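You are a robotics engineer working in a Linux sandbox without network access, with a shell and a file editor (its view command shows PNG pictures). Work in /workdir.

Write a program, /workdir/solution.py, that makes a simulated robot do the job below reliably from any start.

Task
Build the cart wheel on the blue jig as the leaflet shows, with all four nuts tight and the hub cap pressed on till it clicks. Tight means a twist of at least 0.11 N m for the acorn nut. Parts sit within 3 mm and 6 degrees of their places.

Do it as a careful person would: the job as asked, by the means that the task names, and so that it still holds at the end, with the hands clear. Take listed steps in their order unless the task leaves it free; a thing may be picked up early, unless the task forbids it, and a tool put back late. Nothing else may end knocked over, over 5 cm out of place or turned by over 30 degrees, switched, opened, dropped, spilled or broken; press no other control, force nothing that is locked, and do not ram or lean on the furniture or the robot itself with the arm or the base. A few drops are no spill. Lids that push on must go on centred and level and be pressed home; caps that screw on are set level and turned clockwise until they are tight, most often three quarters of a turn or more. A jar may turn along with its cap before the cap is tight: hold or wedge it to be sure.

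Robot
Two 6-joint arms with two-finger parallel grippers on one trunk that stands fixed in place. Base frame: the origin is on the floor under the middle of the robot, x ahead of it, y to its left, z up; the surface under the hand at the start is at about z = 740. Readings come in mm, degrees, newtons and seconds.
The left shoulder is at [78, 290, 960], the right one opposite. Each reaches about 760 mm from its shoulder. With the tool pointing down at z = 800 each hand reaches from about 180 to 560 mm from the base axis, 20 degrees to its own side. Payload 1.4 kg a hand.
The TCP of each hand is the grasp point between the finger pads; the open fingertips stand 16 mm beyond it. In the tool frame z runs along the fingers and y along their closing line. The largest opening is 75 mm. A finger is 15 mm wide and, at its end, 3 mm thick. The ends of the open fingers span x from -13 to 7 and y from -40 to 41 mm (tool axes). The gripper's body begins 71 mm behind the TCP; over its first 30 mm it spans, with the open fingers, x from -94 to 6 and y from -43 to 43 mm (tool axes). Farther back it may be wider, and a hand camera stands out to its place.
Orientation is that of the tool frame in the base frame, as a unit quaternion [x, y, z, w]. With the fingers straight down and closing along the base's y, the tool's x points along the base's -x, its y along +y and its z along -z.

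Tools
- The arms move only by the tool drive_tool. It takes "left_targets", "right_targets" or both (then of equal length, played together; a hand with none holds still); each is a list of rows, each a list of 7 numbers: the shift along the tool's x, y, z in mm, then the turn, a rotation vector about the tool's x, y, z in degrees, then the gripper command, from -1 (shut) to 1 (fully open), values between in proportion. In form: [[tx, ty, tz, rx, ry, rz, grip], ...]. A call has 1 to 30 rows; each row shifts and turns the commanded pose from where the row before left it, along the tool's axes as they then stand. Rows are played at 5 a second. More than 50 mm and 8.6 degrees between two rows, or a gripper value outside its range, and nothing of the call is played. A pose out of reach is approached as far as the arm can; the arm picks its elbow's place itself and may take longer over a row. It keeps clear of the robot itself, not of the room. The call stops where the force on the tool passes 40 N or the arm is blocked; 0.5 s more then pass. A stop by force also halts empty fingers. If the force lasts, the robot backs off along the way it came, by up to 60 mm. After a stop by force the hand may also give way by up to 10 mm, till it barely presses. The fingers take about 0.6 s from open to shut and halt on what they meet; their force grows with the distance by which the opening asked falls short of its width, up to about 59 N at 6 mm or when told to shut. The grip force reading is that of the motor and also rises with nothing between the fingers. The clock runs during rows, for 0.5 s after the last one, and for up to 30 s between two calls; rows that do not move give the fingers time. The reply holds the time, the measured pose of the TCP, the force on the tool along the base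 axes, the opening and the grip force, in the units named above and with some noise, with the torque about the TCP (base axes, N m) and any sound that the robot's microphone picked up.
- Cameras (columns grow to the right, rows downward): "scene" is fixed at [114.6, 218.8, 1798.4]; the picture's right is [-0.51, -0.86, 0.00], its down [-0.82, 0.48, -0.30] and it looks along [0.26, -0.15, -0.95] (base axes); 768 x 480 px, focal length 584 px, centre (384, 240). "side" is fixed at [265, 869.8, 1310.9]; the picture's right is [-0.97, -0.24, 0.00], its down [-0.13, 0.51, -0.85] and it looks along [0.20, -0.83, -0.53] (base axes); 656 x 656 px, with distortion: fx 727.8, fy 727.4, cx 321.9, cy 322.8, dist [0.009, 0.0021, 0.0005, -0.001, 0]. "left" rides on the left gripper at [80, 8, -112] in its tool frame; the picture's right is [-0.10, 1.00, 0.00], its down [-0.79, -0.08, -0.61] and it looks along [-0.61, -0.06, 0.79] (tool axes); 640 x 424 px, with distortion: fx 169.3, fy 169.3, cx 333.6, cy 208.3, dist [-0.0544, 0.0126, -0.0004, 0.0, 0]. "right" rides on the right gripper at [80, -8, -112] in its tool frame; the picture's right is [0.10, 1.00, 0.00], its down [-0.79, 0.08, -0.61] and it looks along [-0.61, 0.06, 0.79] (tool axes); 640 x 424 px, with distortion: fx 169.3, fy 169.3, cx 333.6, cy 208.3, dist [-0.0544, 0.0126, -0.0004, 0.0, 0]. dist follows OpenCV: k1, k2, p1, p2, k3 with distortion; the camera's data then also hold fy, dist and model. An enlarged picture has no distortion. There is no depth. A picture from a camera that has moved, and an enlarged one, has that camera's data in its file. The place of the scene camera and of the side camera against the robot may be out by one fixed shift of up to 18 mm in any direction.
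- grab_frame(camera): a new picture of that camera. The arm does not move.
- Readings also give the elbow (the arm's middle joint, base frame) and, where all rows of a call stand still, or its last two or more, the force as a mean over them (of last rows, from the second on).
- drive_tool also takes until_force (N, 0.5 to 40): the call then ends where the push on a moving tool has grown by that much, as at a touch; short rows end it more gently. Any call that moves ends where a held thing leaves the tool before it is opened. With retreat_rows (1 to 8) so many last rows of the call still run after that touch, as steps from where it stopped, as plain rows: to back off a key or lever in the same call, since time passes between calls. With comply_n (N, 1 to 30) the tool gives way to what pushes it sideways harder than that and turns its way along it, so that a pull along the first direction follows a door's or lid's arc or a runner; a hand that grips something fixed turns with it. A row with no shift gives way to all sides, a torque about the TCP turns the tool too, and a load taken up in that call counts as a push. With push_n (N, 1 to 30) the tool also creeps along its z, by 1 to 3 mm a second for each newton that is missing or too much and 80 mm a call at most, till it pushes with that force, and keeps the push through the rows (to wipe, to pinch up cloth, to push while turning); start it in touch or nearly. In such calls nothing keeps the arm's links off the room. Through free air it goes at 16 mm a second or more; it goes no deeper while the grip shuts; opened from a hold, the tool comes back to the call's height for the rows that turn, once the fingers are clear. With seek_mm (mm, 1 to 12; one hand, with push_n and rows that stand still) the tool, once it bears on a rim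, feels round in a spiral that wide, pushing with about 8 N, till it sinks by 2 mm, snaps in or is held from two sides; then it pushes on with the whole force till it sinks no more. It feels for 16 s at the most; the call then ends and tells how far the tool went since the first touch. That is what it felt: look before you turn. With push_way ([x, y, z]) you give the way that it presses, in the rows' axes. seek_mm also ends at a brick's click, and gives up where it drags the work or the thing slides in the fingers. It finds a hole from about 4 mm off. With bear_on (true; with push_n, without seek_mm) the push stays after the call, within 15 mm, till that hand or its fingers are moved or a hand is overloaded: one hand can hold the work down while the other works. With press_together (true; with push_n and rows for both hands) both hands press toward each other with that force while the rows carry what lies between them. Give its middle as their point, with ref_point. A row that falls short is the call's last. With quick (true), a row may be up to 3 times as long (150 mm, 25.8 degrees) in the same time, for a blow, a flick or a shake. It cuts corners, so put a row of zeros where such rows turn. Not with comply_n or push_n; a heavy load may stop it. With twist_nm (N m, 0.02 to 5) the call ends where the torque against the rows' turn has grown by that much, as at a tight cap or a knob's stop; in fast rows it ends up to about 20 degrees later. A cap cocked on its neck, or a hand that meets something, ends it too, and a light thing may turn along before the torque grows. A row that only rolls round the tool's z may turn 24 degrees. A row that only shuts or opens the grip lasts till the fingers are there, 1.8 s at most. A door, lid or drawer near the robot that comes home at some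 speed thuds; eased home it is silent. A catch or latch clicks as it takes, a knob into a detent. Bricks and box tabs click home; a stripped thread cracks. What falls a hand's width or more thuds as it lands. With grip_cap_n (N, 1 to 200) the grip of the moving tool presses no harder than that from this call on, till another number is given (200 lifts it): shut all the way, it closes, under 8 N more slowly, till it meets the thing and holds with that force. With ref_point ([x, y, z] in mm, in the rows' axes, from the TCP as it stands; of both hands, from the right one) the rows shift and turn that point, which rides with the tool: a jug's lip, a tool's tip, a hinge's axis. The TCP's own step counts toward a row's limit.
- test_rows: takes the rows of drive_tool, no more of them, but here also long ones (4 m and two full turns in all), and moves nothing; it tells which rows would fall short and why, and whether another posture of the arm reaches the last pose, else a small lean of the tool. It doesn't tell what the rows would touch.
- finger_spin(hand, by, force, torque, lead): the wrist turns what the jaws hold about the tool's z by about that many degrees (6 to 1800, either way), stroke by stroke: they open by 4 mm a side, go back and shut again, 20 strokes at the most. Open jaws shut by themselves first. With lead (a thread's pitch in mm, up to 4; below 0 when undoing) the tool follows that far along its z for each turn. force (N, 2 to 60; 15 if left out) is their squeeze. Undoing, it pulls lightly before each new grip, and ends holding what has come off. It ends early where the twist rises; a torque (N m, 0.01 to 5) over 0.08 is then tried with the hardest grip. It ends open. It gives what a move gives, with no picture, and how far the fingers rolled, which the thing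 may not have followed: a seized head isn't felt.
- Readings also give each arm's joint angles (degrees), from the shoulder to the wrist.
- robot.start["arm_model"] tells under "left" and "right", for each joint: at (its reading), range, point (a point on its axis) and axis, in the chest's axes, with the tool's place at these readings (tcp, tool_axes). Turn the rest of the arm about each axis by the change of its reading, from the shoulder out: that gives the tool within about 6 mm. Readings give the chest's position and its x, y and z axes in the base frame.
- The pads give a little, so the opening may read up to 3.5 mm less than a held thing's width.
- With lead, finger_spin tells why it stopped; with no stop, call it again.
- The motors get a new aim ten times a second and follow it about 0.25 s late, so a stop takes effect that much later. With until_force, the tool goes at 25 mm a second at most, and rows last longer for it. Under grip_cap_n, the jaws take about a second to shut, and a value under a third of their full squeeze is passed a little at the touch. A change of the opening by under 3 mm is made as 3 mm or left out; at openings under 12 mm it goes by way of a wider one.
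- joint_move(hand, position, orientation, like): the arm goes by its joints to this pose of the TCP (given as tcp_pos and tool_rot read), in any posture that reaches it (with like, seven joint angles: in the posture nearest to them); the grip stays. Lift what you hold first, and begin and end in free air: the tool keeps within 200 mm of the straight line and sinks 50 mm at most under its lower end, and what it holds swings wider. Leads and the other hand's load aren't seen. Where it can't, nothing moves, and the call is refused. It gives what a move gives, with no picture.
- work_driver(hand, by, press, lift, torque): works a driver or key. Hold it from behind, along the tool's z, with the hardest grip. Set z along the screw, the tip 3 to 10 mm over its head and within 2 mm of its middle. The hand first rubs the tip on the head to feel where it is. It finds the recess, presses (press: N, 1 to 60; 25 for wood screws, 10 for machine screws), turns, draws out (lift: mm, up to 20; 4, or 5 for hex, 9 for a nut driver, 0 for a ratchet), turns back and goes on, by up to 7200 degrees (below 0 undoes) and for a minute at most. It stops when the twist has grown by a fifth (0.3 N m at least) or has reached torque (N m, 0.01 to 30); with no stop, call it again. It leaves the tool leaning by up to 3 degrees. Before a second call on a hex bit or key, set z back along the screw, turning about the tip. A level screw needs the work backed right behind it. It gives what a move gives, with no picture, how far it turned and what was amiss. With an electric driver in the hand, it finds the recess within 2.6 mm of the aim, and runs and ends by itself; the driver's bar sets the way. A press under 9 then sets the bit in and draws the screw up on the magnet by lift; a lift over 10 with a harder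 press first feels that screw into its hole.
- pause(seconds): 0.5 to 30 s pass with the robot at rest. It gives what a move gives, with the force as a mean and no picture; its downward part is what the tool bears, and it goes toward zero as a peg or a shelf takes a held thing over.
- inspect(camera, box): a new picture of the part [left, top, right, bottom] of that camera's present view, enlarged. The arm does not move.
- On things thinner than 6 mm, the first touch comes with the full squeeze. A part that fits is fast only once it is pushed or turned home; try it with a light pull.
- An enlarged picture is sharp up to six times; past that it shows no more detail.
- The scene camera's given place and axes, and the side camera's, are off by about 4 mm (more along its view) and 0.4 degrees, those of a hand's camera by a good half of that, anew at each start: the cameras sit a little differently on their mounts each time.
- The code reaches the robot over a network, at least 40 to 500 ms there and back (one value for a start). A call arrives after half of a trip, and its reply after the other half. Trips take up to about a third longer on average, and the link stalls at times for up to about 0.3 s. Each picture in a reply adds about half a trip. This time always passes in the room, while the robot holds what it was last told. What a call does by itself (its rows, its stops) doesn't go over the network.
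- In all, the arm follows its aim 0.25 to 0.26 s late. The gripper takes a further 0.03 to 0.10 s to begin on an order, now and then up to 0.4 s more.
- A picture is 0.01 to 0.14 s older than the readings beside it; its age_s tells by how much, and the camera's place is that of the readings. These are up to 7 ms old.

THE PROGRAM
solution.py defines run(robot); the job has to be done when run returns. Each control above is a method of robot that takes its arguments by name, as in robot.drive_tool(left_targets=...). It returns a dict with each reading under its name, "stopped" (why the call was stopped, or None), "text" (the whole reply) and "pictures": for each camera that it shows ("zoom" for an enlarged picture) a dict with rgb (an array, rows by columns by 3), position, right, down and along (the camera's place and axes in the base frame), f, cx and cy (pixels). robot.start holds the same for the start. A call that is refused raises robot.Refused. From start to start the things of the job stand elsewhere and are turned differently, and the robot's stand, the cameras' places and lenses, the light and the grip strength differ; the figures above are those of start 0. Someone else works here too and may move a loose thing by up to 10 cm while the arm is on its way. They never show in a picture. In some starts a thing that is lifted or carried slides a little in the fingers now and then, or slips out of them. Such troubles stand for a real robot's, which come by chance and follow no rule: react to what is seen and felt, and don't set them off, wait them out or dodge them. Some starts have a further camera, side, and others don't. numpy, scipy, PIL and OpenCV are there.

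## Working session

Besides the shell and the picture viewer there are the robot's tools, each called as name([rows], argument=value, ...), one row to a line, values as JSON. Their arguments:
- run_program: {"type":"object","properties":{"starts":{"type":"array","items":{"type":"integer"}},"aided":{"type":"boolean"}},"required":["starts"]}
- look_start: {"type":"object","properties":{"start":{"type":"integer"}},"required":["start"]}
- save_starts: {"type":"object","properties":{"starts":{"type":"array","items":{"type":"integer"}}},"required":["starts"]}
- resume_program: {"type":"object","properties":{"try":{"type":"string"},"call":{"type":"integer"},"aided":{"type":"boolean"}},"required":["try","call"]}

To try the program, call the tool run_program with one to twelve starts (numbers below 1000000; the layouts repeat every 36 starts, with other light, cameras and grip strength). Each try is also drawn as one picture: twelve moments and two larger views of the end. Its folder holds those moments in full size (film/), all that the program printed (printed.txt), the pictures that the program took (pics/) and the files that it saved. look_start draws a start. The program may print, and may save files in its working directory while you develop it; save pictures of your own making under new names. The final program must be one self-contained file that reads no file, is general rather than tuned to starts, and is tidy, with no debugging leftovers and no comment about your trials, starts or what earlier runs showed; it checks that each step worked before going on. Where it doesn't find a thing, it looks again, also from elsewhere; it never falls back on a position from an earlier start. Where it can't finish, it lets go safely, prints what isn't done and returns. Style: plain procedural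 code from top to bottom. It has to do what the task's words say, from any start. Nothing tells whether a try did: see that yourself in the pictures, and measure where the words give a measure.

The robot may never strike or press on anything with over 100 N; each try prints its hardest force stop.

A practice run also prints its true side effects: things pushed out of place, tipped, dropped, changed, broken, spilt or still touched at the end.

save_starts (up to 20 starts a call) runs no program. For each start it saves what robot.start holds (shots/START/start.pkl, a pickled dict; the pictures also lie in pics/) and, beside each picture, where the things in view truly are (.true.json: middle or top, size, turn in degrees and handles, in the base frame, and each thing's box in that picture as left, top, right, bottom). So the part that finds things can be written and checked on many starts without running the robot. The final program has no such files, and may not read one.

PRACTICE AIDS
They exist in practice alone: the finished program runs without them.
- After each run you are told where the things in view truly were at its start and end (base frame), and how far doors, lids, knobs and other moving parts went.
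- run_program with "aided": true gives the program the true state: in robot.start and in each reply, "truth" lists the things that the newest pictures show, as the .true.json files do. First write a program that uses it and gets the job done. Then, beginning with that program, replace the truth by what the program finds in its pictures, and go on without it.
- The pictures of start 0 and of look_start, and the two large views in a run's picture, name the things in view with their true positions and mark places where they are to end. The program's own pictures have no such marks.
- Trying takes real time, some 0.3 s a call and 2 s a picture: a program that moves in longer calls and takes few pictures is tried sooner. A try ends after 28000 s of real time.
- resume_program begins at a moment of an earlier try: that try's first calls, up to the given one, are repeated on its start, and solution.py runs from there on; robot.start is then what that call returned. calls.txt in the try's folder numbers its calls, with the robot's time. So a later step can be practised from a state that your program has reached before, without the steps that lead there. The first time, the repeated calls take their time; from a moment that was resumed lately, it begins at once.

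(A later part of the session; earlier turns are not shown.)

```bash
cd /workdir && cat src/p5_setup.py src/p6_survey.py
```

```text
# ---------------------------------------------------------------- getting to know the arms

def wake(robot):
    world.update(robot=robot, jig=None, loose=[], built=[], heard=[], rail=None)
    for hand in SIDE:
        picture, tool = robot.start['pictures'][hand], read_tool(robot.start, hand)
        q, mount = solve_joints(hand, tool), inv(tool) @ camera_frame(picture)
        arms[hand] = {'q': q, 'aim': q, 'side': np.zeros(6), 'play': np.zeros(6), 'opening': 75.0, 'held': None,
                      'lead': np.array([-FRICTION, FRICTION]), 'errors': np.zeros(len(ERROR_SIZES)),
                      'patch': np.eye(4), 'sightings': [], 'mount': mount,
                      'lens': {'f': picture['f'], 'k': picture.get('dist', (0, 0)),
                               'centre': np.array([picture['cx'], picture['cy']]),
                               'size': np.array(picture['rgb'].shape[1::-1])}}
    take_readings(robot.start)


def heading(hand, point):
    """The direction from the arm's foot to the point."""
    return np.arctan2(point[1] - 300 * SIDE[hand], point[0] - 60) / RAD


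def within_reach(hand, point, yaw, tilt):
    """A hand pose at the point, leaning by tilt or as much more as it takes to get there."""
    poses = [pose(pointing(yaw, t), point) for t in np.arange(tilt, 56, 3)]
    return next((p for p in poses if joint_room(hand, p) > 4), poses[-1])


def raised(hand, target):
    """The target, raised until the hand and what it holds pass over all that stands on the table."""
    held = arms[hand]['held']
    lowest = apply(target, hand_points(hand, 0))[:, 2].min()
    if held:
        lowest = min(lowest, (target @ held['pose'])[2, 3])
    return shift(z=max(TABLE + 105 - lowest, 0)) @ target


def travel(hand, target, opening=None):
    """Up, over and down to the target; the other hand makes room first."""
    gap = hand_pose(OTHER[hand])[:3, 3] - target[:3, 3]
    if -gap[1] * SIDE[hand] < 165 and norm(gap[:2]) < 330:
        park(OTHER[hand])
    arms[hand]['patch'] = np.eye(4)
    stops = [hand_pose(hand)]
    for stop in (raised(hand, stops[0]), raised(hand, target), target):
        if norm(untwist(inv(stops[-1]) @ stop)) > 4:
            stops.append(stop)
    move(hand, *(stops[1:] or [target]), opening=opening)


def park(hand):
    travel(hand, pose(pointing(0, 8), (330, 380 * SIDE[hand], TABLE + 190)))


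def blue_patch(view):
    """The outline of the largest blue area."""
    tone = tones(cv2.GaussianBlur(view['rgb'], (0, 0), 1.2)) - wood_tone(view)
    mask = cv2.morphologyEx((tone[..., 2] - tone[..., 1] > 0.66).astype('u1'), cv2.MORPH_OPEN, np.ones((3, 3)))
    contours = cv2.findContours(mask, cv2.RETR_EXTERNAL, cv2.CHAIN_APPROX_SIMPLE)[0]
    hulls = [cv2.convexHull(contour) for contour in contours]
    areas = [cv2.contourArea(on_plane(view, hull[:, 0], TABLE + 10)[:, :2].astype('f4')) for hull in hulls]
    fitting = [(cv2.contourArea(hull), i) for i, hull in enumerate(hulls) if 0.4 < areas[i] / 170 ** 2 < 2.2]
    return hulls[max(fitting)[1]] if fitting else None


def onto_blue(view, hull):
    """Corrects the view's pose until the jig's plate lies on the blue area."""
    rim = apply(world['jig']['pose'], np.vstack([np.linspace(a, b, 7)[1:-1] for a, b in loop(PLATE - [0, 0, 3])]))
    start, spread, step = view['pose'], np.array([15, 15, 10, 3, 3, 4]), np.zeros(6)

    def distances(six):
        spots = pixels(view, apply(inv(start @ twist(six) @ view['mount']), rim))
        return np.array([cv2.pointPolygonTest(hull, (float(u), float(v)), True) for u, v in spots]) / 3
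    for _ in range(12):
        miss = distances(step)
        rows = np.array([(distances(step + 0.1 * e) - miss) / 0.1 for e in np.eye(6)]).T
        weight = 1 / np.sqrt(1 + miss ** 2)
        step -= np.linalg.solve(rows.T @ (rows * weight[:, None]) + np.diag(spread ** -2.0),
                                rows.T @ (weight * miss) + step / spread ** 2)
    view['pose'] = start @ twist(step)


def find_jig():
    for hand, x, y in itertools.product(SIDE, (380, 440), (120, 0, 240)):
        spot = (x, y * SIDE[hand], TABLE + 230)
        travel(hand, within_reach(hand, spot, 0, 18))
        view = picture_of(hand, [110, 20, 530, 298])
        hull = blue_patch(view)
        if hull is not None:
            middle, sides, turn = cv2.minAreaRect(on_plane(view, hull[:, 0], TABLE + 7)[:, :2].astype('f4'))
            if 130 < min(sides) and max(sides) < 230:
                world['jig'] = thing_of('jig', pose(rz(wrap(turn, 90)), (*middle, TABLE)))
                return
    raise Trouble('the blue jig was not found')


def record(view):
    """Keeps the view's measured pose for the arm's error model."""
    arm = arms[view['hand']]
    arm['sightings'].append((arm['q'].copy(), arm['play'].copy(), inv(world['jig']['pose']) @ view['pose']))
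    fit_errors(view['hand'])


def measure_fingers(hand):
    """Finds where the camera truly sits against the fingers."""
    arm = arms[hand]
    for turn in (0, 15, -15, 30):
        move(hand, within_reach(hand, (360, (480 - 2 * abs(turn)) * SIDE[hand], TABLE + 140), turn, 5))
        view = look(hand, apply(hand_pose(hand), (-5, 0, 5)), 130)
        fingers = {'kind': 'fingers', 'holder': None, 'pose': view['pose'], 'shape': finger_shape(arm['width'])}
        for reach, step, blur in ((7, 0.7, 3.0), (2, 0.25, 2.0)):
            shifts = grid(*((way, reach, step) for way in np.eye(3)))
            fingers['pose'] = best_shift([view], [fingers], shifts, blur=blur)[0] @ fingers['pose']
        fit([view], [fingers], [(fingers, [3, 3, 3, 0.15, 0.15, 0.15])])
        dbg('fingers', hand, fingers['match'], untwist(inv(view['pose']) @ fingers['pose']))  #D
        if fingers['match'] > 0.85:
            arm['mount'] = inv(fingers['pose']) @ eye_of(view)
            return
    raise Trouble(f'the {hand} camera could not measure its fingers')


def align(view, things, point, reach, screens=()):
    """Shifts the view's pose square to its ray, so that the things' edges roughly meet the picture's."""
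    step = max(2.5 * apply(inv(eye_of(view)), point)[2] / view['f'], reach / 14)
    view['pose'] = inv(best_shift([view], things, across_grid(view, point, reach, step), screens, 2.5)[0]) @ view['pose']


def calibrate(hand):
    """Measures the hand's true pose against the jig in a round of postures."""
    jig, s, arm = world['jig'], SIDE[hand], arms[hand]
    postures = [(-130, 70, 200, 0, 18), (-90, 40, 140, -35, 28), (-50, 20, 130, 30, 35), (-170, -20, 130, 25, 15),
                (-190, 110, 120, -20, 10), (-130, 230, 160, -40, 15), (-70, 330, 170, -35, 20),
                (0, 220, 140, -15, 35), (-70, 60, 125, 5, 25)]
    for x, y, z, yaw, tilt in postures:
        spot = jig['pose'][:3, 3] + [x, y * s, z]
        travel(hand, within_reach(hand, spot, heading(hand, spot) + yaw * s, tilt))
        view = look(hand, apply(jig['pose'], (0, 0, 20)), 420 if len(arm['sightings']) < 2 else 300)
        if view is None:
            continue
        guess = view['pose']
        for by_colour in ((True,) if len(arm['sightings']) < 2 else (False, True)):
            view['pose'] = guess
            hull = blue_patch(view) if by_colour else None
            if hull is not None:
                onto_blue(view, hull)
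            align(view, [jig], jig['pose'][:3, 3], 9)
            fit([view], [jig], [(view, [8, 8, 8, 3, 3, 3])], reaches=(16, 10, 6, 3, 2, 2))
            dbg('cal', hand, by_colour, jig['match'], jig['count'], untwist(inv(guess) @ view['pose']))  #D
            if jig['match'] > 0.65 and jig['count'] > 120:
                record(view)
                break
    if len(arm['sightings']) < 5:
        raise Trouble(f'the {hand} camera could not measure the jig')


def get_ready():
    for hand in SIDE:
        park(hand)
        measure_fingers(hand)
    find_jig()
    for hand in SIDE:
        calibrate(hand)
        if hand == 'left':
            foot = twist(arms[hand]['errors'][:6] * [1, 1, 0, 0, 0, 1])
            world['jig']['pose'] = inv(foot) @ world['jig']['pose']
            arms[hand]['errors'][[0, 1, 5]] = 0
            fit_errors(hand)
        park(hand)


# ---------------------------------------------------------------- finding the parts

# how many there are, their colour, the height of their face, their radii, their turn of symmetry
Kind = namedtuple('Kind', 'count colour face inner outer symmetry')
KINDS = {
    'tyre': Kind(1, 'dark', 40, 68, 100, 0),
    'red rim half': Kind(1, 'red', 30, 0, 66, 90),
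    'white rim half': Kind(1, 'white', 10, 20, 68, 90),
    'cap': Kind(1, 'dark', 20, 0, 20, 0),
    'seal': Kind(1, 'orange', 7, 7, 16, 0),
    'lower bearing': Kind(1, 'metal', 10, 6, 16, 0),
    'upper bearing': Kind(1, 'metal', 10, 6, 16, 0),
    'spacer': Kind(1, 'yellow', 16, 0, 10, 0),
    'washer': Kind(4, 'yellow', 2, 0, 9, 0),
    'nut': Kind(4, 'metal', 12, 0, 7, 60),
    'bolt': Kind(4, 'metal', 10, 0, 7, 60),
}
LOOKOUTS = [(410, 230, 5), (410, 420, 5), (410, 50, 8), (540, 380, 22), (540, 170, 22), (330, 330, 0), (330, 110, 0),
            (480, 520, 15), (520, 20, 25)]
CELL = 2.0
RIDGE = 17.0    # height of the narrow rail that the washers lie on


def tones(rgb):
    """Brightness, redness and blueness, all as logarithms."""
    r, g, b = np.moveaxis(np.log(rgb.astype('f4') + 10), -1, 0)
    return np.stack([(r + g + b) / 3, r - g, b - g], -1)


def colour_share(tone, colour):
    """How much tones, taken against that of the wood, are of the colour (0 to 1)."""
    def above(value, level, width):
        return np.clip((value - level) / width + 0.5, 0, 1)
    light, red, blue = np.moveaxis(tone, -1, 0)
    grey = above(blue - red, 0.3, 0.2)
    return {'dark': grey * above(-light, 0.35, 0.3),
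            'white': grey * above(light, 0.1, 0.2),
            'metal': np.maximum(grey, above(-light, 0.8, 0.3)),
            'red': above(red, 0.25, 0.2) * above(blue, 0.1, 0.2),
            'orange': above(red, 0.15, 0.12) * above(-blue, 0.05, 0.15),
            'yellow': above(-blue, 0.2, 0.16),
            'wood': above(-abs(blue), -0.22, 0.1) * above(-abs(red), -0.14, 0.08)}[colour]


def wood_tone(view):
    tone = tones(view['rgb'][::4, ::4]).reshape(-1, 3)
    warm = (tone[:, 1] > 0.08) & (tone[:, 1] < 0.45) & (tone[:, 2] < -0.15)
    return np.median(tone[warm] if warm.sum() > 200 else tone, axis=0)


def silhouette_mask(view, things):
    """The parts of the picture that these things, the fingers and the palm cover."""
    mask = np.zeros(view['rgb'].shape[:2], 'u1')
    bodies = [apply(view['pose'], p) for part in FINGER for p in both_fingers(part, view['width'])]
    bodies.append(apply(view['pose'], PALM * [1, 1, 0] + [0, 0, -71]))
    for thing in things:
        if thing['kind'] == 'jig':
            bodies.append(apply(thing['pose'], np.vstack([PLATE, corners(4, 172, 0.0), corners(4, 80, 60.0)])))
        for x, y, _, outer, low, high in thing['shape']['tubes']:
            bodies.append(apply(thing['pose'], np.vstack([corners(16, 2 * outer + 5, z) for z in (low, high)]) + [x, y, 0]))
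    for body in bodies:
        seen = apply(inv(eye_of(view)), body)
        if seen[:, 2].min() > 10:
            cv2.fillConvexPoly(mask, cv2.convexHull(pixels(view, seen).astype('i4')), 1)
    return cv2.dilate(mask, np.ones((3, 3)))


def table_map(view, known):
    """The picture as a map of the table: the cells' places, tones against the wood, and which cells lie open to view."""
    eye, cells = eye_of(view), np.arange(-380, 380, CELL)
    ground = np.stack(np.meshgrid(cells + eye[0, 3] + 80, cells + eye[1, 3], [TABLE + 10], indexing='ij'), -1)[:, :, 0]
    spots = pixels(view, apply(inv(eye), ground))
    tone = sample(tones(cv2.GaussianBlur(view['rgb'], (0, 0), 0.7)), spots) - wood_tone(view)
    wood = (colour_share(tone, 'wood') > 0.5) & (tone[..., 0] > -0.55) & in_picture(view, spots)
    _, labels, stats, _ = cv2.connectedComponentsWithStats(cv2.morphologyEx(wood.astype('u1'), cv2.MORPH_OPEN, np.ones((7, 7))))
    table = np.zeros(wood.shape, 'u1')
    if len(stats) > 1:
        cv2.fillConvexPoly(table, cv2.convexHull(cv2.findNonZero((labels == 1 + stats[1:, 4].argmax()).astype('u1'))), 1)
    return ground, tone, table * (sample(silhouette_mask(view, known), spots) == 0).astype('f4')


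def on_ray(view, point, height):
    """Where the ray from the view's eye to the point is at that height over the table."""
    eye = eye_of(view)[:3, 3]
    return eye + (point - eye) * (eye[2] - TABLE - height) / (eye[2] - point[2])


def find_rail():
    """The row in which the washers lie, as a frame with its y along the row."""
    row = [thing['pose'][:3, 3] for thing in world['loose'] if thing['kind'] == 'washer']
    rails = [pose(rz(wrap(np.arctan2(a[0] - b[0], b[1] - a[1]) / RAD, 180)), a) for a, b in itertools.combinations(row, 2)]
    world['rail'] = min(rails, key=lambda rail: np.minimum(abs(apply(inv(rail), row)[:, 0]), 10).sum(), default=None)


def by_rail(point, distance):
    return world['rail'] is None or (abs(apply(inv(world['rail']), point)[:2]) < [distance, 150]).all()


def standing_at(view, spot, kind):
    """Where a part stands whose face the view shows in line with the spot."""
    face = KINDS[kind].face
    foot = RIDGE if kind == 'washer' and by_rail(on_ray(view, spot, RIDGE + face), 12) else 0
    return on_ray(view, spot, foot + face) - [0, 0, face]


def candidates(view, kind, known):
    """Places on the table where the picture has the kind's colour in about its size, best first."""
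    _, colour, face, inner, outer, _ = KINDS[kind]
    ground, tone, open_ground = table_map(view, known)
    radius = np.hypot(*np.meshgrid(*[np.arange(-int(outer / CELL) - 14, int(outer / CELL) + 15) * CELL] * 2))
    body, around = (radius >= inner) & (radius <= outer), (radius >= outer + 9) & (radius <= outer + 22)

    def mean(values, area, least):
        kernel = (area / area.sum()).astype('f4')
        return (cv2.filter2D((values * open_ground).astype('f4'), -1, kernel)
                / np.maximum(cv2.filter2D(open_ground, -1, kernel), least))
    share = colour_share(tone, colour)
    if colour == 'metal':
        usual = cv2.medianBlur(np.clip(128 + 64 * tone, 0, 255).astype('u1'), 2 * int(outer) + 1) / 64 - 2
        share = np.clip(norm((tone - usual) * [1, 2, 2], axis=-1) / 0.3 - 0.3, 0, 1)
    score = mean(share, body, 0.9) - 1.5 * mean(share, around, 0.5)
    score *= (mean(colour_share(tone, 'wood'), around, 0.3) > 0.55) & (norm(ground - ground.mean((0, 1)), axis=-1) < 260)
    score *= (ground[..., 0] > 270) & (abs(ground[..., 1]) < 630)
    peaks = (score > (0.2 if outer < 12 else 0.35)) & (score == cv2.dilate(score, np.ones((11, 11))))
    best = sorted(np.argwhere(peaks), key=lambda at: -score[at[0], at[1]])[:9]
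    return [standing_at(view, ground[i, j], kind) + [0, 0, face] for i, j in best]


def locate(views, thing, reach, screens=(), turn=None, rise=6):
    """Corrects the pose of an upright thing, which lies within reach, rise and turn of where it is thought to be."""
    size, symmetry = KINDS[thing['kind']].outer, KINDS[thing['kind']].symmetry
    turn = symmetry / 2 if turn is None else turn
    start, eye = thing['pose'], eye_of(views[0])
    ray = unit(start[:3, 3] - eye[:3, 3])
    depth = apply(inv(eye), start[:3, 3])[2]
    step, far = max(2.2 * depth / views[0]['f'], reach / 28), np.hypot(reach, rise)
    shifts = across_grid(views[0], start[:3, 3], far, step)[:, None] + grid((ray, far, step * depth / (size + 5)))
    slack = min(step * depth / (size + 5) / 2, far)
    shifts = shifts[(norm(shifts[..., :2], axis=-1) < reach + slack) & (abs(shifts[..., 2]) < rise + slack)]
    trials = []
    for yaw in np.arange(-turn, turn + 0.1, 4 if size > 50 else 10) if symmetry else [0]:
        thing['pose'] = start @ pose(rz(yaw))
        step_by, score = best_shift(views, [thing], shifts, screens)
        trials.append((score, step_by @ thing['pose']))
    thing['pose'] = max(trials, key=lambda trial: trial[0])[1]
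    fit(views, [thing], [(thing, [3, 3, rise / 2, 0.7, 0.7, 6 if symmetry else 0])], screens, reaches=(7, 4, 3, 3, 2, 2))
    return thing['match']


def identify(hand, spot, like):
    """The part that best explains a picture of the spot, of those that look somewhat like that kind; and by how much."""
    like = KINDS[like]
    view, trials = look(hand, spot, 3.4 * like.outer + 30), [{'kind': None, 'match': 0}]
    for kind, own in KINDS.items():
        similar = own.colour == like.colour or {own.colour, like.colour} == {'orange', 'yellow'}
        if view and similar and 0.35 < own.outer / like.outer < 2.8:
            foot = standing_at(view, spot, kind)
            thing = thing_of(kind, shift(*foot))
            locate([view], thing, 8 + own.outer / 5, everything(), rise=8)
            trials.append({**thing, 'pose': stood(thing, foot[2])})
    dbg('identify', spot, [(t['kind'], round(t['match'], 2), t['count']) for t in trials[1:]])  #D
    best = max(trials, key=lambda thing: thing['match'])
    return best, best['match'] - max((thing['match'] for thing in trials if thing['kind'] != best['kind']), default=0)


def everything():
    return [world['jig'], *world['built'], *world['loose']]


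def missing():
    have = [thing['kind'] for thing in everything()] + [arm['held']['kind'] for arm in arms.values() if arm['held']]
    return [kind for kind in KINDS if have.count(kind) < KINDS[kind].count]


def is_new(spot):
    return all(norm(spot[:2] - thing['pose'][:2, 3]) > 14 for thing in world['loose'])


def stood(thing, level):
    """The pose of a thing that has been measured, set upright on that level."""
    return pose(rz(yaw_of(thing['pose'])), (*thing['pose'][:2, 3], level))


def note(thing):
    if thing['kind'] in missing() and is_new(thing['pose'][:3, 3]):
        world['loose'].append(thing)


def forget(thing):
    for things in ('loose', 'built'):
        world[things] = [other for other in world[things] if other is not thing]


def scan(hand, checked):
    """Adds the missing parts that the hand's camera sees from where it is. Doubtful ones get a closer look."""
    view, tried, doubts = picture_of(hand, [90, 0, 550, 305]), [], []
    for kind, (_, colour, _, _, outer, _) in KINDS.items():
        for spot in candidates(view, kind, everything()) if kind in missing() else []:
            untried = all(norm(spot[:2] - at) > 14 or was != (colour, outer) for at, was in tried)
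            if kind in missing() and is_new(spot) and untried:
                tried.append((spot[:2], (colour, outer)))
                thing, margin = identify(hand, spot, kind)
                if thing['match'] > (0.62 if outer < 50 else 0.5) and margin > 0.1:
                    note(thing)
                elif thing['match'] > 0.38:
                    doubts.append((thing['match'], spot, kind))
    for _, spot, kind in sorted(doubts, key=lambda doubt: -doubt[0]):
        above = np.array([spot[0] - 10, spot[1], TABLE + 95])
        target = within_reach(hand, above, heading(hand, above), 18)
        if kind in missing() and is_new(spot) and merit(hand, target, 75, everything()) > -30:
            if sum(norm(spot[:2] - at) < 14 for at in checked) < 2:
                checked.append(spot[:2])
                travel(hand, target, 75)
                thing, _ = identify(hand, spot, kind)
                if thing['match'] > 0.55:
                    note(thing)


def survey(near=None, wanted=None):
    """Looks over the table from one lookout after the other, until nothing wanted is missing."""
    spots = [(hand, np.array([x, y * SIDE[hand], TABLE + 225]), tilt) for x, y, tilt in LOOKOUTS for hand in SIDE]
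    if near is not None:
        spots.sort(key=lambda spot: norm(spot[1][:2] - near[:2]))
    checked = []
    for hand, spot, tilt in spots:
        if not any(kind == wanted or wanted is None for kind in missing()):
            return
        travel(hand, within_reach(hand, spot, 0, tilt), 75)
        scan(hand, checked)
```

```bash
cd /workdir && cat src/p7_pick.py
```

```text
# ---------------------------------------------------------------- taking a part

# width between the pads, distance of their middle from the axis, height of the fingers' lowest corner, squeeze
Grip = namedtuple('Grip', 'width aside height squeeze')
GRIPS = {
    'bolt': Grip(8, 0, 8.5, 200),
    'lower bearing': Grip(28, 0, 5.2, 200),
    'spacer': Grip(18.6, 0, 14, 200),
    'red rim half': Grip(33, 0, 37, 200),
    'upper bearing': Grip(33, 0, 6, 200),
    'tyre': Grip(41.5, 83, 20, 200),
    'white rim half': Grip(9.8, 58.6, 4.7, 200),
    'washer': Grip(19, 0, 1.1, 20),
    'nut': Grip(14.1, 0, 5, 200),
    'seal': Grip(32, 0, 2.8, 40),
    'cap': Grip(40.6, 0, 13, 30),
}
# The white half is pinched aslant, so that the outer finger bears on both its flange and the foot of its wall.
SLANTS = {'white rim half': 34}
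WEIGHTS = {'tyre': 3.5, 'red rim half': 1.8, 'white rim half': 1.4}
DIP = 2.1       # how much lower the fingers take a washer that overhangs the rail's ridge
YAWS = np.arange(-100, 101, 5)


def grasp_at(kind, place, yaw, tilt, side, above=0, spare=0):
    """The hand's pose at that height over its hold on a part, with the fingers open by spare more than its width."""
    _, aside, height, _ = GRIPS[kind]
    slant = SLANTS.get(kind, 0)
    corner = [-0.8 if kind == 'washer' else -3, side * (aside + above * np.tan(slant * RAD)),
              height + above + spare / 2 * np.sin(slant * RAD)]
    return pose(rz(yaw) @ rx(-side * slant) @ pointing(0, tilt), place[:3, 3] + rz(yaw) @ corner) @ shift(*-CORNER)


def merit(hand, target, opening, things):
    """How well a hand pose suits: 0 at best, under -10 where it cannot be used."""
    q = joints_for(hand, target)
    room = min((q - LOWEST).min(), (HIGHEST - q).min())
    if room < 1:
        return -99.0
    points = apply(target, hand_points(hand, opening))
    high = points[:, 2] > points[:, 2].min() + 22
    tips, body = clearance(points[~high], things), clearance(points[high], things)
    across = -(SIDE[hand] * (points[:, 1] - world['jig']['pose'][1, 3])).min()
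    camera = (target @ arms[hand]['mount'])[:3, 3]
    trunk = max(camera[0] - 195, camera[2] - 920, abs(camera[1]) - 380)
    return (1.2 * min(room - 9, 0) + 0.1 * min(room - 25, 0) + 0.2 * min(q[2] - 55, 0) + 0.05 * min(q[2] - 68, 0)
            + 0.5 * min(tips - 5, 0) + 8 * min(tips - 0.5, 0) + min(body - 12, 0) + 0.15 * min(110 - across, 0)
            + 2 * min(trunk, 0) - 0.03 * abs(q[4] - 90) - 0.01 * abs(q[5]))


def covered(hand, target, thing, things):
    """The share of a thing that the others hide from the hand's camera."""
    points = apply(thing['pose'], np.vstack([corners(4, KINDS[thing['kind']].outer, z) for z in (2, 12)]))
    eye, unseen = (target @ arms[hand]['mount'])[:3, 3], np.zeros(len(points), bool)
    for other in things:
        if norm(other['pose'][:3, 3] - points[0]) < 160:
            back = inv(other['pose'])
            unseen |= hidden(apply(back, points), apply(back, eye), other['shape'], 1)
    return unseen.mean()


def best_swing(merits):
    """Worth, first yaw and last yaw of the best clockwise swing by a whole number of a nut's flats."""
    return max((merits[first:first + n + 1].min() + n / 4, YAWS[first + n], YAWS[first])
               for n in (12, 24) for first in range(len(YAWS) - n))


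def on_ridge(thing):
    return thing['kind'] == 'washer' and world['rail'] is not None and abs(thing['pose'][2, 3] - TABLE - RIDGE) < 5


def grasp_yaws(thing):
    """The yaws at which a part can be gripped, and what each costs: a nut by its flats, a washer across the ridge."""
    if thing['kind'] == 'nut':
        return {wrap(yaw_of(thing['pose']) + 30, 60) + turn: 0 for turn in (-60, 0, 60)}
    if on_ridge(thing):
        return {yaw_of(world['rail']) + side * turn: (70 - turn) ** 2 / 200 for side in (1, -1) for turn in range(40, 71, 5)}
    return dict.fromkeys(YAWS, 0)


def best_grasp(thing, things, like=None):
    """Worth, hand, yaw, tilt and side of the grasp that suits best both where the part lies and at its seat."""
    kind, place = thing['kind'], thing['pose']
    seat = shift(z=SEATS[kind].release) @ thing['seat']
    width, aside, symmetry = GRIPS[kind].width, GRIPS[kind].aside, KINDS[kind].symmetry
    around = [other for other in things if other is not thing]
    costs = grasp_yaws(thing)
    yaws = np.array(list(costs))
    ways = list(itertools.product(SIDE, range(0 if kind in SLANTS else 12, 55, 6), (1, -1) if aside else (0,)))
    if like:
        yaws = yaws[abs(yaws - like[1]) <= max(15, abs(yaws - like[1]).min())]
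        ways = [way for way in ways if way[0] == like[0] and abs(way[1] - like[2]) < 7 and way[2] == like[3]]
    best = (-np.inf,)
    for hand, tilt, side in ways:
        grasps = [grasp_at(kind, place, yaw, tilt, side, 0, 14) for yaw in yaws]
        here = np.array([merit(hand, grasp, width + 14, around) for grasp in grasps])
        if here.max() + 6 * (kind == 'nut') < best[0]:
            continue
        here -= [8 * covered(hand, grasp, thing, around) if worth > -45 else 0 for grasp, worth in zip(grasps, here)]
        there = np.array([merit(hand, grasp_at(kind, seat, yaw, tilt, side, 0, 10), width + 10, assembly()) for yaw in YAWS])
        for yaw, score in zip(yaws, here):
            fitting = abs(wrap(YAWS - yaw_of(seat) - yaw + yaw_of(place), symmetry or 5)) < 2.6
            score += there[fitting].max() if kind != 'nut' else best_swing(there)[0]
            best = max(best, (score - 0.05 * tilt - costs[yaw], hand, yaw, tilt, side))
    dbg('grasp', kind, best)  #D
    return best


def choose_grasp(thing, like=None):
    worth, *grasp = best_grasp(thing, everything(), like)
    if worth < -45:
        raise Trouble(f"no hand can take the {thing['kind']}")
    return grasp


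def assembly():
    """The jig and the parts on it that can still be seen."""
    inside = ('lower bearing', 'spacer') if any(thing['kind'] == 'upper bearing' for thing in world['built']) else ()
    return [world['jig'], *(thing for thing in world['built'] if thing['kind'] not in inside)]


def find_again(hand, thing, reach, rise, turn=None):
    """Measures a loose part against the hand. What it stands on is known, which corrects the hand's height."""
    kind = KINDS[thing['kind']]
    view = look(hand, apply(thing['pose'], (0, 0, kind.face * 0.6)), 2.4 * kind.outer + 2 * reach + 22)
    trial = dict(thing)
    if not view or locate([view], trial, reach, [t for t in everything() if t is not thing], turn, rise) < 0.45:
        dbg('find_again failed', trial.get('match'))  #D
        return False
    dbg('find_again', thing['kind'], trial['match'], trial['count'], untwist(inv(thing['pose']) @ trial['pose']))  #D
    thing['pose'] = stood(trial, thing['pose'][2, 3])
    arms[hand]['patch'] = shift(z=thing['pose'][2, 3] - trial['pose'][2, 3]) @ arms[hand]['patch']
    return True


def play_in_hand(thing, size=1.0):
    """The ways in which a held part can lie otherwise than thought: along the pads, and turned about its axis."""
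    kind, back = thing['kind'], thing['pose'][:3, :3].T
    loose = 1.5 if GRIPS[kind].aside else 0.15
    ways = block_diag(back * [1.5, loose, 1.5], back * [2 * loose, 3, 2 * loose])
    return size * np.c_[ways, [0, 0, 0, 0, 0, 4 if KINDS[kind].symmetry else 0]]


def measure_held(views, part, screens=()):
    """Measures a held part: where it was, and failing that farther round and turned between the pads."""
    start, place = part['pose'], place_of(part, views)
    axes = (place @ inv(start))[:3, [0, 2]].T
    pivot = shift(*CORNER * [0, 0, 0.7])
    turns = [(0, tilt, 0) for tilt in (0, 4, -4, 8, -8, 14, -14, 22, -22)]
    if GRIPS[part['kind']].aside:
        spins = (0, 3, -3, 6, -6) if KINDS[part['kind']].symmetry else (0,)
        turns = list(itertools.product(np.arange(-6, 7, 2), (0, 3, -3), spins))
    best, match = start, 0.37
    for reach, turns in ((2.4, [(0, 0, 0)]), (9, turns)):
        shifts, trials = grid(*((way, reach, reach / (6 if reach < 3 else 13)) for way in axes)), []
        for roll, tilt, spin in turns:
            part['pose'] = pivot @ pose(rx(roll) @ ry(tilt)) @ inv(pivot) @ start @ pose(rz(spin))
            step_by, score = best_shift(views, [part], shifts, screens)
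            trials.append((score - norm((roll, tilt, spin)) / 400, start @ inv(place) @ step_by @ place_of(part, views)))
        part['pose'] = max(trials, key=lambda trial: trial[0])[1]
        fit(views, [part], [(part, play_in_hand(part))], screens, reaches=(6, 4, 3, 2, 2))
        if part['match'] > match + 0.08:
            best, match = part['pose'], part['match']
        if match > 0.75:
            break
    part.update(pose=best, match=match)
    return best is not start


def measure_built(views, part, screens):
    """Measures a part that has been set in, and rests anywhere on the way to its seat."""
    kind, start = part['kind'], part['pose']
    reach = SEATS[kind].entry / 2 + 2
    shifts = grid(((1, 0, 0), 0.8, 0.8), ((0, 1, 0), 0.8, 0.8), ((0, 0, 1), reach, 0.6)) + [0, 0, reach - 2]
    part['pose'] = part['seat'] @ pose(rz(yaw_of(start) - yaw_of(part['seat'])))
    part['pose'] = best_shift(views, [part], shifts, screens)[0] @ part['pose']
    fit(views, [part], [(part, [1, 1, 1.5, 2, 2, 4 if KINDS[kind].symmetry else 0])], screens, reaches=(6, 4, 3, 2, 2))
    if part['match'] < 0.4:
        part['pose'] = start
    return part['match'] > 0.4


def close_on(hand, kind, target):
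    """Shuts the fingers. Where they stand aslant, the hand sinks meanwhile, so that the lower one stays low."""
    width, _, _, squeeze = GRIPS[kind]
    if kind in SLANTS:
        path = line_to(hand, hand_pose(hand), shift(z=-3) @ target, 2)
        follow(hand, path, np.linspace(arms[hand]['opening'], width + 4, len(path)), free=False)
    set_fingers(hand, 0, 5, grip_cap_n=squeeze)


def land_astride(hand, thing, way):
    """Sets the fingertips down on what a flat part lies on, on both sides of its middle; False if that fails."""
    for beyond in (4, 5, 6, 6, 6):
        target = grasp_at(thing['kind'], thing['pose'], *way)
        corner = apply(target, CORNER)
        start = shift(*-3 * shoulder_way(hand, corner)[0]) @ target
        if miss_of(hand, start, CORNER)[2] > 1.5:
            move(hand, start, pace=3, free=False)
        settle(hand, start, CORNER, (1, 1, 1.5, 2, 2, 3))
        sink(hand, corner, beyond - miss_of(hand, target, CORNER)[2])
        if not find_again(hand, thing, 3, 3):
            return False
        miss = miss_of(hand, grasp_at(thing['kind'], thing['pose'], *way), CORNER)[:3] @ rz(way[0])
        dbg('   landed', miss)  #D
        if abs(miss[0]) < 2.2 and abs(miss[1]) < 2.5 and miss[2] > -0.8:
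            return True
    return False


def holds(hand, kind):
    return -4.5 < arms[hand]['width'] - GRIPS[kind].width < 3


def hold(hand, part, grip):
    forget(part)
    part.update(hand=hand, holder=hand, pose=grip)
    arms[hand]['held'] = part


def take(part):
    """Picks a loose part up; False if it is not where it was seen, or the fingers have missed it."""
    kind = part['kind']
    width, aside, height, _ = GRIPS[kind]
    hand, *way = choose_grasp(part)
    arm, top = arms[hand], max(tube[5] for tube in part['shape']['tubes'])
    doubt = 20 if kind == 'washer' else 15
    travel(hand, grasp_at(kind, part['pose'], *way, top - height + 35), min(width + 30, 75))
    if not find_again(hand, part, doubt, doubt + 1, 8 if KINDS[kind].outer > 50 else None):
        return False
    _, *way = choose_grasp(part, (hand, *way))
    flat, dip = kind == 'washer' and not on_ridge(part), DIP * on_ridge(part)
    spare = 8 if flat else 16
    for above, reach, allowed in ((top - height + 8, 5, 2.5), (4 - 2 * dip, 2.5, 1.2)):
        target = grasp_at(kind, part['pose'], *way, above, spare)
        move(hand, target, pace=10, opening=width + spare)
        settle(hand, target, CORNER, (allowed, allowed, 2, 2, 2, 2), 3)
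        if not find_again(hand, part, reach, reach, 5):
            return False
    if not flat:
        settle(hand, grasp_at(kind, part['pose'], *way, -dip, spare), CORNER, (1.2, 1.2, 0.7, 1.5, 1.5, 1.5))
    elif not land_astride(hand, part, way):
        return False
    target, before = grasp_at(kind, part['pose'], *way), hand_pose(hand)
    dbg('at grasp', miss_of(hand, target, CORNER)[:3] @ rz(way[0]))  #D
    close_on(hand, kind, target)
    dbg('closed', arm['width'], miss_of(hand, target, CORNER)[:3] @ rz(way[0]), arm['force'])  #D
    if not holds(hand, kind) or norm(miss_of(hand, before, CORNER)[:3]) > 8:
        relax(hand, width + spare)
        move(hand, grasp_at(kind, part['pose'], *way, top - height + 20), pace=8)
        return False
    grip = inv(target if aside else before) @ part['pose']
    grip[1, 3] = (inv(target) @ part['pose'])[1, 3]
    part['home'] = inv(arm['patch']) @ part['pose']
    hold(hand, part, grip)
    move(hand, shift(z=25) @ hand_pose(hand), pace=8)
    view = look(hand, place_of(part)[:3, 3], 2.4 * KINDS[kind].outer + 30)
    seen = view and measure_held([view], part)
    dbg('in hand', arm['width'], part['match'], part['count'], untwist(inv(grip) @ part['pose']), arm['force'])  #D
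    if aside and not seen:
        raise Trouble(f'the {kind} hangs askew in the fingers')
    return True


def open_hand(part):
    """Opens the fingers and draws the hand up, along the fingers where they stand aslant."""
    hand, place = part['holder'], place_of(part)
    away = unit((hand_pose(hand)[:3, 3] - place[:3, 3]) * [1, 1, 0]) * np.tan(SLANTS.get(part['kind'], 0) * RAD)
    part.update(holder=None, grip=part['pose'], pose=place)
    arms[hand]['held'] = None
    set_fingers(hand, GRIPS[part['kind']].width + 12)
    move(hand, shift(*35 * away[:2], 35) @ hand_pose(hand), pace=8)


def bare_table(hand):
    """Places in the hand's easy reach round which its camera shows nothing but the table."""
    travel(hand, within_reach(hand, (380, 300 * SIDE[hand], TABLE + 225), 0, 5))
    ground, tone, open_ground = table_map(picture_of(hand, [90, 0, 550, 305]), everything())
    bare = (open_ground > 0) & (colour_share(tone, 'wood') > 0.5)
    room = cv2.distanceTransform(bare.astype('u1'), cv2.DIST_L2, 3) * CELL
    spots = ground[::8, ::8][room[::8, ::8] > 24] * [1, 1, 0] + [0, 0, TABLE]
    return [spot for spot in spots if 320 < spot[0] < 520 and 140 < spot[1] * SIDE[hand] < 530]


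def find_new_home(washer):
    """Chooses a free place on the open table for a held washer, and how the hand is to lean there."""
    hand = washer['holder']
    spots, things = bare_table(hand), everything()

    def worth(place):
        room = min(norm(place[:2, 3] - thing['pose'][:2, 3]) - (KINDS[thing['kind']].outer if thing['kind'] in KINDS else 130)
                   for thing in things)
        return merit(hand, over(washer, place, 0), 33, things) + min(room - 40, 0)
    if spots:
        washer['pose'] = inv(grasp_at('washer', np.eye(4), 0, 36, 0))
        washer['home'] = max((pose(rz(heading(hand, spot)), spot) for spot in spots), key=worth)
    dbg('ASIDE', washer['home'][:3, 3], len(spots))  #D


def put_back(part):
    """Sets a held part down where it was taken, but a washer on the open table."""
    hand = part['holder']
    arms[hand]['patch'] = np.eye(4)
    with suppress(Slip):
        if part['kind'] == 'washer':
            find_new_home(part)
        home = part['home']
        if norm(offset(part, home)[:2]) > 15:
            travel(hand, over(part, home, 20))
        move(hand, over(part, home, 3), pace=5)
        sink(hand, home[:3, 3], offset(part, home)[2] + 1.5)
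    open_hand(part)
```

```bash
cd /workdir && sed -n 1,300p src/p8_place.py
```

```text
# ---------------------------------------------------------------- setting a part in

# height of the seat on the jig; heights over it at which the part meets its guide, and at which the fingers let it go
Seat = namedtuple('Seat', 'height entry release')
SEATS = {
    'bolt': Seat(35.9, 4.6, 0),
    'lower bearing': Seat(12.8, 59.5, 0),
    'spacer': Seat(24.8, 47.5, 0),
    'red rim half': Seat(10.7, 17, 0),
    'upper bearing': Seat(54, 18.3, 7),
    'tyre': Seat(14, 28.5, 13),
    'white rim half': Seat(44.3, 21.7, 11),
    'washer': Seat(47.3, 10.5, 3.5),
    'nut': Seat(50.3, 7.8, 7),
    'seal': Seat(66.6, 5.7, 0),
    'cap': Seat(48.1, 25.9, 11.9),
}
# a part is on its guide when it is this far under the entry, and this near to its axis
GUIDED = {'nut': (-0.5, 1.3), 'seal': (0.9, 1.6)}
# level faces of the wheel: what they belong to, what covers them, and their height and radii
FACES = [('jig', 'red rim half', (10, 15, 80)), ('red rim half', 'white rim half', (44.2, 24, 60)),
         ('tyre', None, (55.3, 72, 92)), ('white rim half', None, (47.3, 25, 52))]
WATCHES = [(-10, 200, 128), (-80, 200, 112), (30, 205, 155)]
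PITCH = 1.25
NUT_OPENING = 25
TIGHT = 0.35    # N m as read, of which the joints' friction takes up to half

# kind: radius and height at which the fingertips press on it, and their opening
PRESSES = {
    'upper bearing': (0, 12, 17),
    'tyre': (83, 41, 0),
    'white rim half': (65, 14.6, 0),
    'seal': (0, 7.8, 17),
    'cap': (0, 30.7, 8),
}


def adopt(view):
    """Takes the view's measured pose for that of its hand."""
    arm = arms[view['hand']]
    if min(norm(arm['q'] - q) for q, _, _ in arm['sightings']) > 10:
        record(view)
    arm['patch'] = view['pose'] @ inv(model_pose(view['hand'], arm['q'], arm['play']))


def watch(hand, place=WATCHES[0], way=travel):
    """Sets the hand's camera to look at the jig from the side."""
    spot = world['jig']['pose'][:3, 3] + np.multiply(place, [1, SIDE[hand], 1])
    target = within_reach(hand, spot, heading(hand, spot), 25)
    if norm(untwist(inv(target) @ hand_pose(hand))) > 20:
        way(hand, target, opening=0)


def against_built(views, fixed, point, reach, screens=()):
    """Measures the views' poses against fixed things, and adopts them; gives those views for which this has worked."""
    playing = [(thing, [0.3, 0.3, 0, 0, 0, 0.3]) for thing in fixed if thing['kind'] == 'white rim half']
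    unsure = views
    for wide in (reach, 14):
        for view in unsure:
            view['pose'] = hand_pose(view['hand'])
            align(view, fixed, point, wide, screens)
        if unsure:
            fit(views, fixed, [(view, [2, 2, 2, 0.5, 0.5, 0.5]) for view in views] + playing, screens)
            unsure = [view for view in views if view['match'] <= 0.42]
    if unsure: dbg('UNSURE', [(v['hand'], v['match'], v['count']) for v in views])  #D
    views = [view for view in views if view['match'] > 0.42]
    DEV['was'] = [untwist(inv(hand_pose(v['hand'])) @ v['pose'])[:3] for v in views]  #D
    for view in views:
        adopt(view)
    return views


def sight(part, reach=3):
    """Both cameras measure their hands and the part, held or not, against what is built."""
    fixed, size = [thing for thing in assembly() if thing is not part], KINDS[part['kind']].outer
    span = 2.2 * size + 110 if size > 50 else 150 if any(thing['kind'] == 'red rim half' for thing in fixed) else 115
    views = [view for view in (look(hand, apply(place_of(part), (0, 0, -3)), span) for hand in SIDE) if view]
    views, part['match'] = against_built(views, fixed, place_of(part)[:3, 3], reach, [part]), 0
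    if not views:
        return False
    before = part['pose']  #D
    found = (measure_held if part['holder'] else measure_built)(views, part, fixed)
    dbg('sight', DEV['fits'], [(t['kind'][:3], round(t['match'], 2), t['count']) for t in (*fixed, part) if t['count'] > 100 or t is part], untwist(inv(before) @ part['pose']), *DEV['was'])  #D
    return found


def sight_surely(part, reach, content):
    """Sights the part, and again from other places until content says that this will do."""
    found = sight(part, reach)
    for place in (*WATCHES[1:], WATCHES[0]):
        if found and content(part):
            break
        watch(OTHER[part['hand']], place, move)
        found = sight(part, 8)
    return found


def facing(part, seat, yaw):
    """The seat, turned so that the hand holds the part on it with that yaw."""
    return seat @ pose(rz(yaw - yaw_of(over(part, seat, 0))))


def swing_of(nut, seat):
    """The hand's first and last yaw in a stroke that turns the nut."""
    others = [thing for thing in assembly() if thing is not nut]
    return best_swing(np.array([merit(nut['holder'], over(nut, facing(nut, seat, yaw), 0), 26, others) for yaw in YAWS]))[1:]


def turned_seat(part, seat):
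    """The seat, turned to that one of its equal positions which suits the holding hand best."""
    kind, hand = part['kind'], part['holder']
    if kind == 'nut':
        return facing(part, seat, swing_of(part, seat)[0])
    seats = [seat @ pose(rz(yaw)) for yaw in range(0, 360, KINDS[kind].symmetry or 5)]
    return max(seats, key=lambda turned: merit(hand, over(part, turned, SEATS[kind].release), GRIPS[kind].width + 10, assembly())
               - 3 * out_of_sight(hand, over(part, turned, SEATS[kind].entry), apply(seat, (0, 0, SEATS[kind].entry))))


def out_of_sight(hand, target, point):
    """Whether the hub hides the point from the hand's camera."""
    hub = shape(tubes=[(0, 20, 0, 68)])
    point, eye = apply(inv(world['jig']['pose']), [point, (target @ arms[hand]['mount'])[:3, 3]])
    return hidden(point[None], eye, hub, 0)[0]


def over(part, seat, height):
    """The hand's pose that holds the part at that height over the seat."""
    return shift(z=height) @ seat @ inv(part['pose'])


def offset(part, seat):
    """Shift and turn of the part from its seat, in the world's axes."""
    place = place_of(part)
    return np.r_[place[:3, 3] - seat[:3, 3], untwist(place @ inv(seat))[3:]]


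def line_up(part, seat, entry):
    """Corrects the hand until the part would meet its guide, if the shoulder alone lowered it."""
    kind = part['kind']
    lean = 1.2 if KINDS[kind].outer > 50 else 2.5
    keyed = KINDS[kind].symmetry > 0 and kind != 'nut'
    allowed = np.array([0.7, 0.7, 1.5, lean, lean, 4 if not keyed else 2.2 if kind == 'bolt' else 0.8])
    for nudges in (3, 3, 2, 0):
        sight(part, 3)
        for count in range(nudges + 1):
            miss = offset(part, seat if keyed else seat @ pose(rz(yaw_of(place_of(part)) - yaw_of(seat))))
            gap = miss[2] - entry
            miss[:3] = *(miss[:3] + shoulder_way(part['holder'], place_of(part)[:3, 3])[0] * gap)[:2], gap - np.clip(gap, 2, 6)
            good = norm(miss / allowed) < 1.5
            if good or count == nudges:
                break
            nudge(part['holder'], -miss, part['pose'][:3, 3], allowed)
        dbg('   line', count, gap, miss)  #D
        if good and count == 0:
            return


def wiggle(part, seat, height, push, shake, turns=2):
    """Presses the part towards that height over its seat, with a small circling force to free it."""
    hand, point = part['holder'], place_of(part)[:3, 3]
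    arm, miss, step = arms[hand], offset(part, seat), np.zeros(6)
    wish = -np.r_[1.3 * miss[:2], np.clip(miss[2] - height, 0, 10), miss[3:]]
    rows = jacobian(hand, arm['q'], point)
    if push > 2 or turns == 1:
        step = np.linalg.solve(rows, wish * [0.3, 0.3, 1, 0.5, 0.5, 0])
    else:
        step[[1, 3, 4]] = np.linalg.solve(rows[:3, [1, 3, 4]], wish[:3])
    step /= max(abs(step).max() / 4, 1)
    arm['side'] = np.eye(6)[1] + np.clip(step, -1, 1) * [0, 0, 1, 0, 0, 0]
    middle = arm['q'] + step + trail(hand, arm['side'])
    send(hand, [middle + bend(hand, point, rz(60 * k) @ [shake * share, 0, -push])
                for k, share in enumerate([0, 0.7, *[1] * (6 * turns - 3), 0.7, 0.4, 0])])


def on_guide(part):
    depth, slack = GUIDED.get(part['kind'], (2.5, 3))
    miss = offset(part, part['seat'])
    return miss[2] < SEATS[part['kind']].entry - depth and norm(miss[:2]) < slack


def enter(part):
    """Brings the part onto its guide, with another try wherever it comes to rest beside it."""
    hand, seat, entry = part['holder'], part['seat'], SEATS[part['kind']].entry
    for _ in range(6):
        move(hand, over(part, seat, entry + 5), pace=6, free=offset(part, seat)[2] > entry + 3)
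        line_up(part, seat, entry)
        sink(hand, place_of(part)[:3, 3], offset(part, seat)[2] - entry + (3.25 if part['kind'] == 'nut' else 4.75))
        for shake in (1, 2, 0):
            found = sight(part)
            dbg('   enter', offset(part, seat), arms[hand]['force'])  #D
            if found and on_guide(part):
                return
            if shake == 0 or norm(offset(part, seat)[:2]) > 2.6:
                break
            wiggle(part, seat, entry - 5, 2, shake)
    raise Trouble(f"the {part['kind']} does not go into its place")


def lead_down(part):
    """Leads the part down its guide as far as the fingers have room, pressing harder while it sticks."""
    seat, height, push = part['seat'], SEATS[part['kind']].release, 1
    while push < 34 and on_guide(part) and offset(part, seat)[2] > height + 0.8:
        before = offset(part, seat)[2]
        wiggle(part, seat, height - 2, push, 1, 1)
        stuck = before - offset(part, seat)[2] < 4
        if stuck or not on_guide(part) or offset(part, seat)[2] < height + 0.8:
            sight(part)
        dbg('   lead', push, offset(part, seat), arms[part['holder']]['force'])  #D
        push += 3 * stuck


def set_in(part):
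    """Brings the part down its guide, and again if it comes up when the strain is taken out of the arm."""
    for _ in range(4):
        if not on_guide(part):
            enter(part)
        lead_down(part)
        low = offset(part, part['seat'])[:3]
        relax(part['holder'])
        if norm(offset(part, part['seat'])[:3] - low) > 2:
            dbg('   JUMP', offset(part, part['seat'])[:3] - low, arms[part['holder']]['q'][2])  #D
            sight(part)
        if on_guide(part) and offset(part, part['seat'])[2] < low[2] + 2:
            return
        dbg('   AGAIN', offset(part, part['seat']))  #D
    raise Trouble(f"the {part['kind']} does not stay in its place")


def let_go(part, least_match):
    """Opens the fingers and looks where the part has come to rest; False if it is not seen over its seat."""
    open_hand(part)
    if norm(offset(part, part['seat'])[:2]) > 20:
        return False
    world['built'].append(part)
    sight_surely(part, 3, lambda _: seated(part) or part['match'] > 0.7)
    dbg('RESTS', part['kind'], offset(part, part['seat']), part['match'])  #D
    return part['match'] > least_match


def grip_again(part):
    """Grips a part that rests short of its seat, as it was held before."""
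    hand, kind, seat = part['hand'], part['kind'], part['seat']
    target = shift(*offset(part, seat)[:3]) @ seat @ inv(part['grip'])
    move(hand, shift(z=max(-miss_of(hand, target, CORNER)[2], 20)) @ target, target, pace=8, opening=GRIPS[kind].width + 12)
    sight(part)
    settle(hand, shift(*offset(part, seat)[:3]) @ seat @ inv(part['grip']), CORNER, (1.2, 1.2, 0.8, 2, 2, 2))
    close_on(hand, kind, hand_pose(hand))
    hold(hand, part, part['grip'])
    if not holds(hand, kind):
        raise Slip(f'the fingers have missed the {kind}')
    sight(part)


def press(part, spot, opening, force):
    """Presses on a spot of the part with the fingertips."""
    hand, goal = part['hand'], pose(at=spot)
    target = max((pose(pointing(yaw, tilt), spot) @ shift(*-CORNER) for yaw in YAWS for tilt in range(12, 50, 6)),
                 key=lambda p: merit(hand, shift(z=3) @ p, opening, assembly()) + 3 * abs(p[2, 2]))
    tip = {'holder': hand, 'pose': inv(target) @ goal}
    move(hand, over(tip, goal, max(offset(tip, goal)[2], 20)), over(tip, goal, 8), pace=10, opening=opening)
    sight(part)
    settle(hand, over(tip, goal, 4), CORNER, (0.9, 0.9, 2, 3, 3, 5))
    sink(hand, spot, offset(tip, goal)[2] + 2)
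    for push in np.linspace(0, force, 5)[1:]:
        wiggle(tip, goal, -3, push, 1, 1)
        dbg('   press', push, offset(tip, goal), arms[hand]['force'])  #D
        if part['kind'] == 'cap' and clicked():
            break
    relax(hand)
    move(hand, shift(z=30) @ hand_pose(hand), pace=8)
    sight_surely(part, 3, lambda _: seated(part) or part['match'] > 0.7)
    dbg('PRESSED', part['kind'], offset(part, part['seat']), part['match'])  #D


def clicked():
    return any('snap' in sound or 'click' in sound for sound in world['heard'])


def seated(part):
    miss = offset(part, part['seat'])
    return norm(miss[:2]) < 2.5 and miss[2] < (1 if part['kind'] in PRESSES else 1.4) and norm(miss[3:5]) < 4


def count_in(part):
    """A part that has been seen on its seat serves as a landmark from then on, unless it is covered."""
    kind, seat = part['kind'], part['seat']
    slack = offset(part, seat)[:2] * (kind in ('tyre', 'white rim half', 'washer'))
    part['pose'] = shift(*slack) @ seat @ pose(rz(yaw_of(part['pose']) - yaw_of(seat)))
    part['shape'] = BUILT_SHAPES.get(kind, part['shape'])


def press_home(part):
    """Presses a part that has stopped short of its seat, on its highest side if it is wide or cocked."""
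    for force in (20, 26, 30, 30):
        if seated(part) and (part['kind'] != 'cap' or clicked()):
            return
        radius, top, opening = PRESSES[part['kind']]
        if not radius and norm(offset(part, part['seat'])[3:5]) > 3:
```

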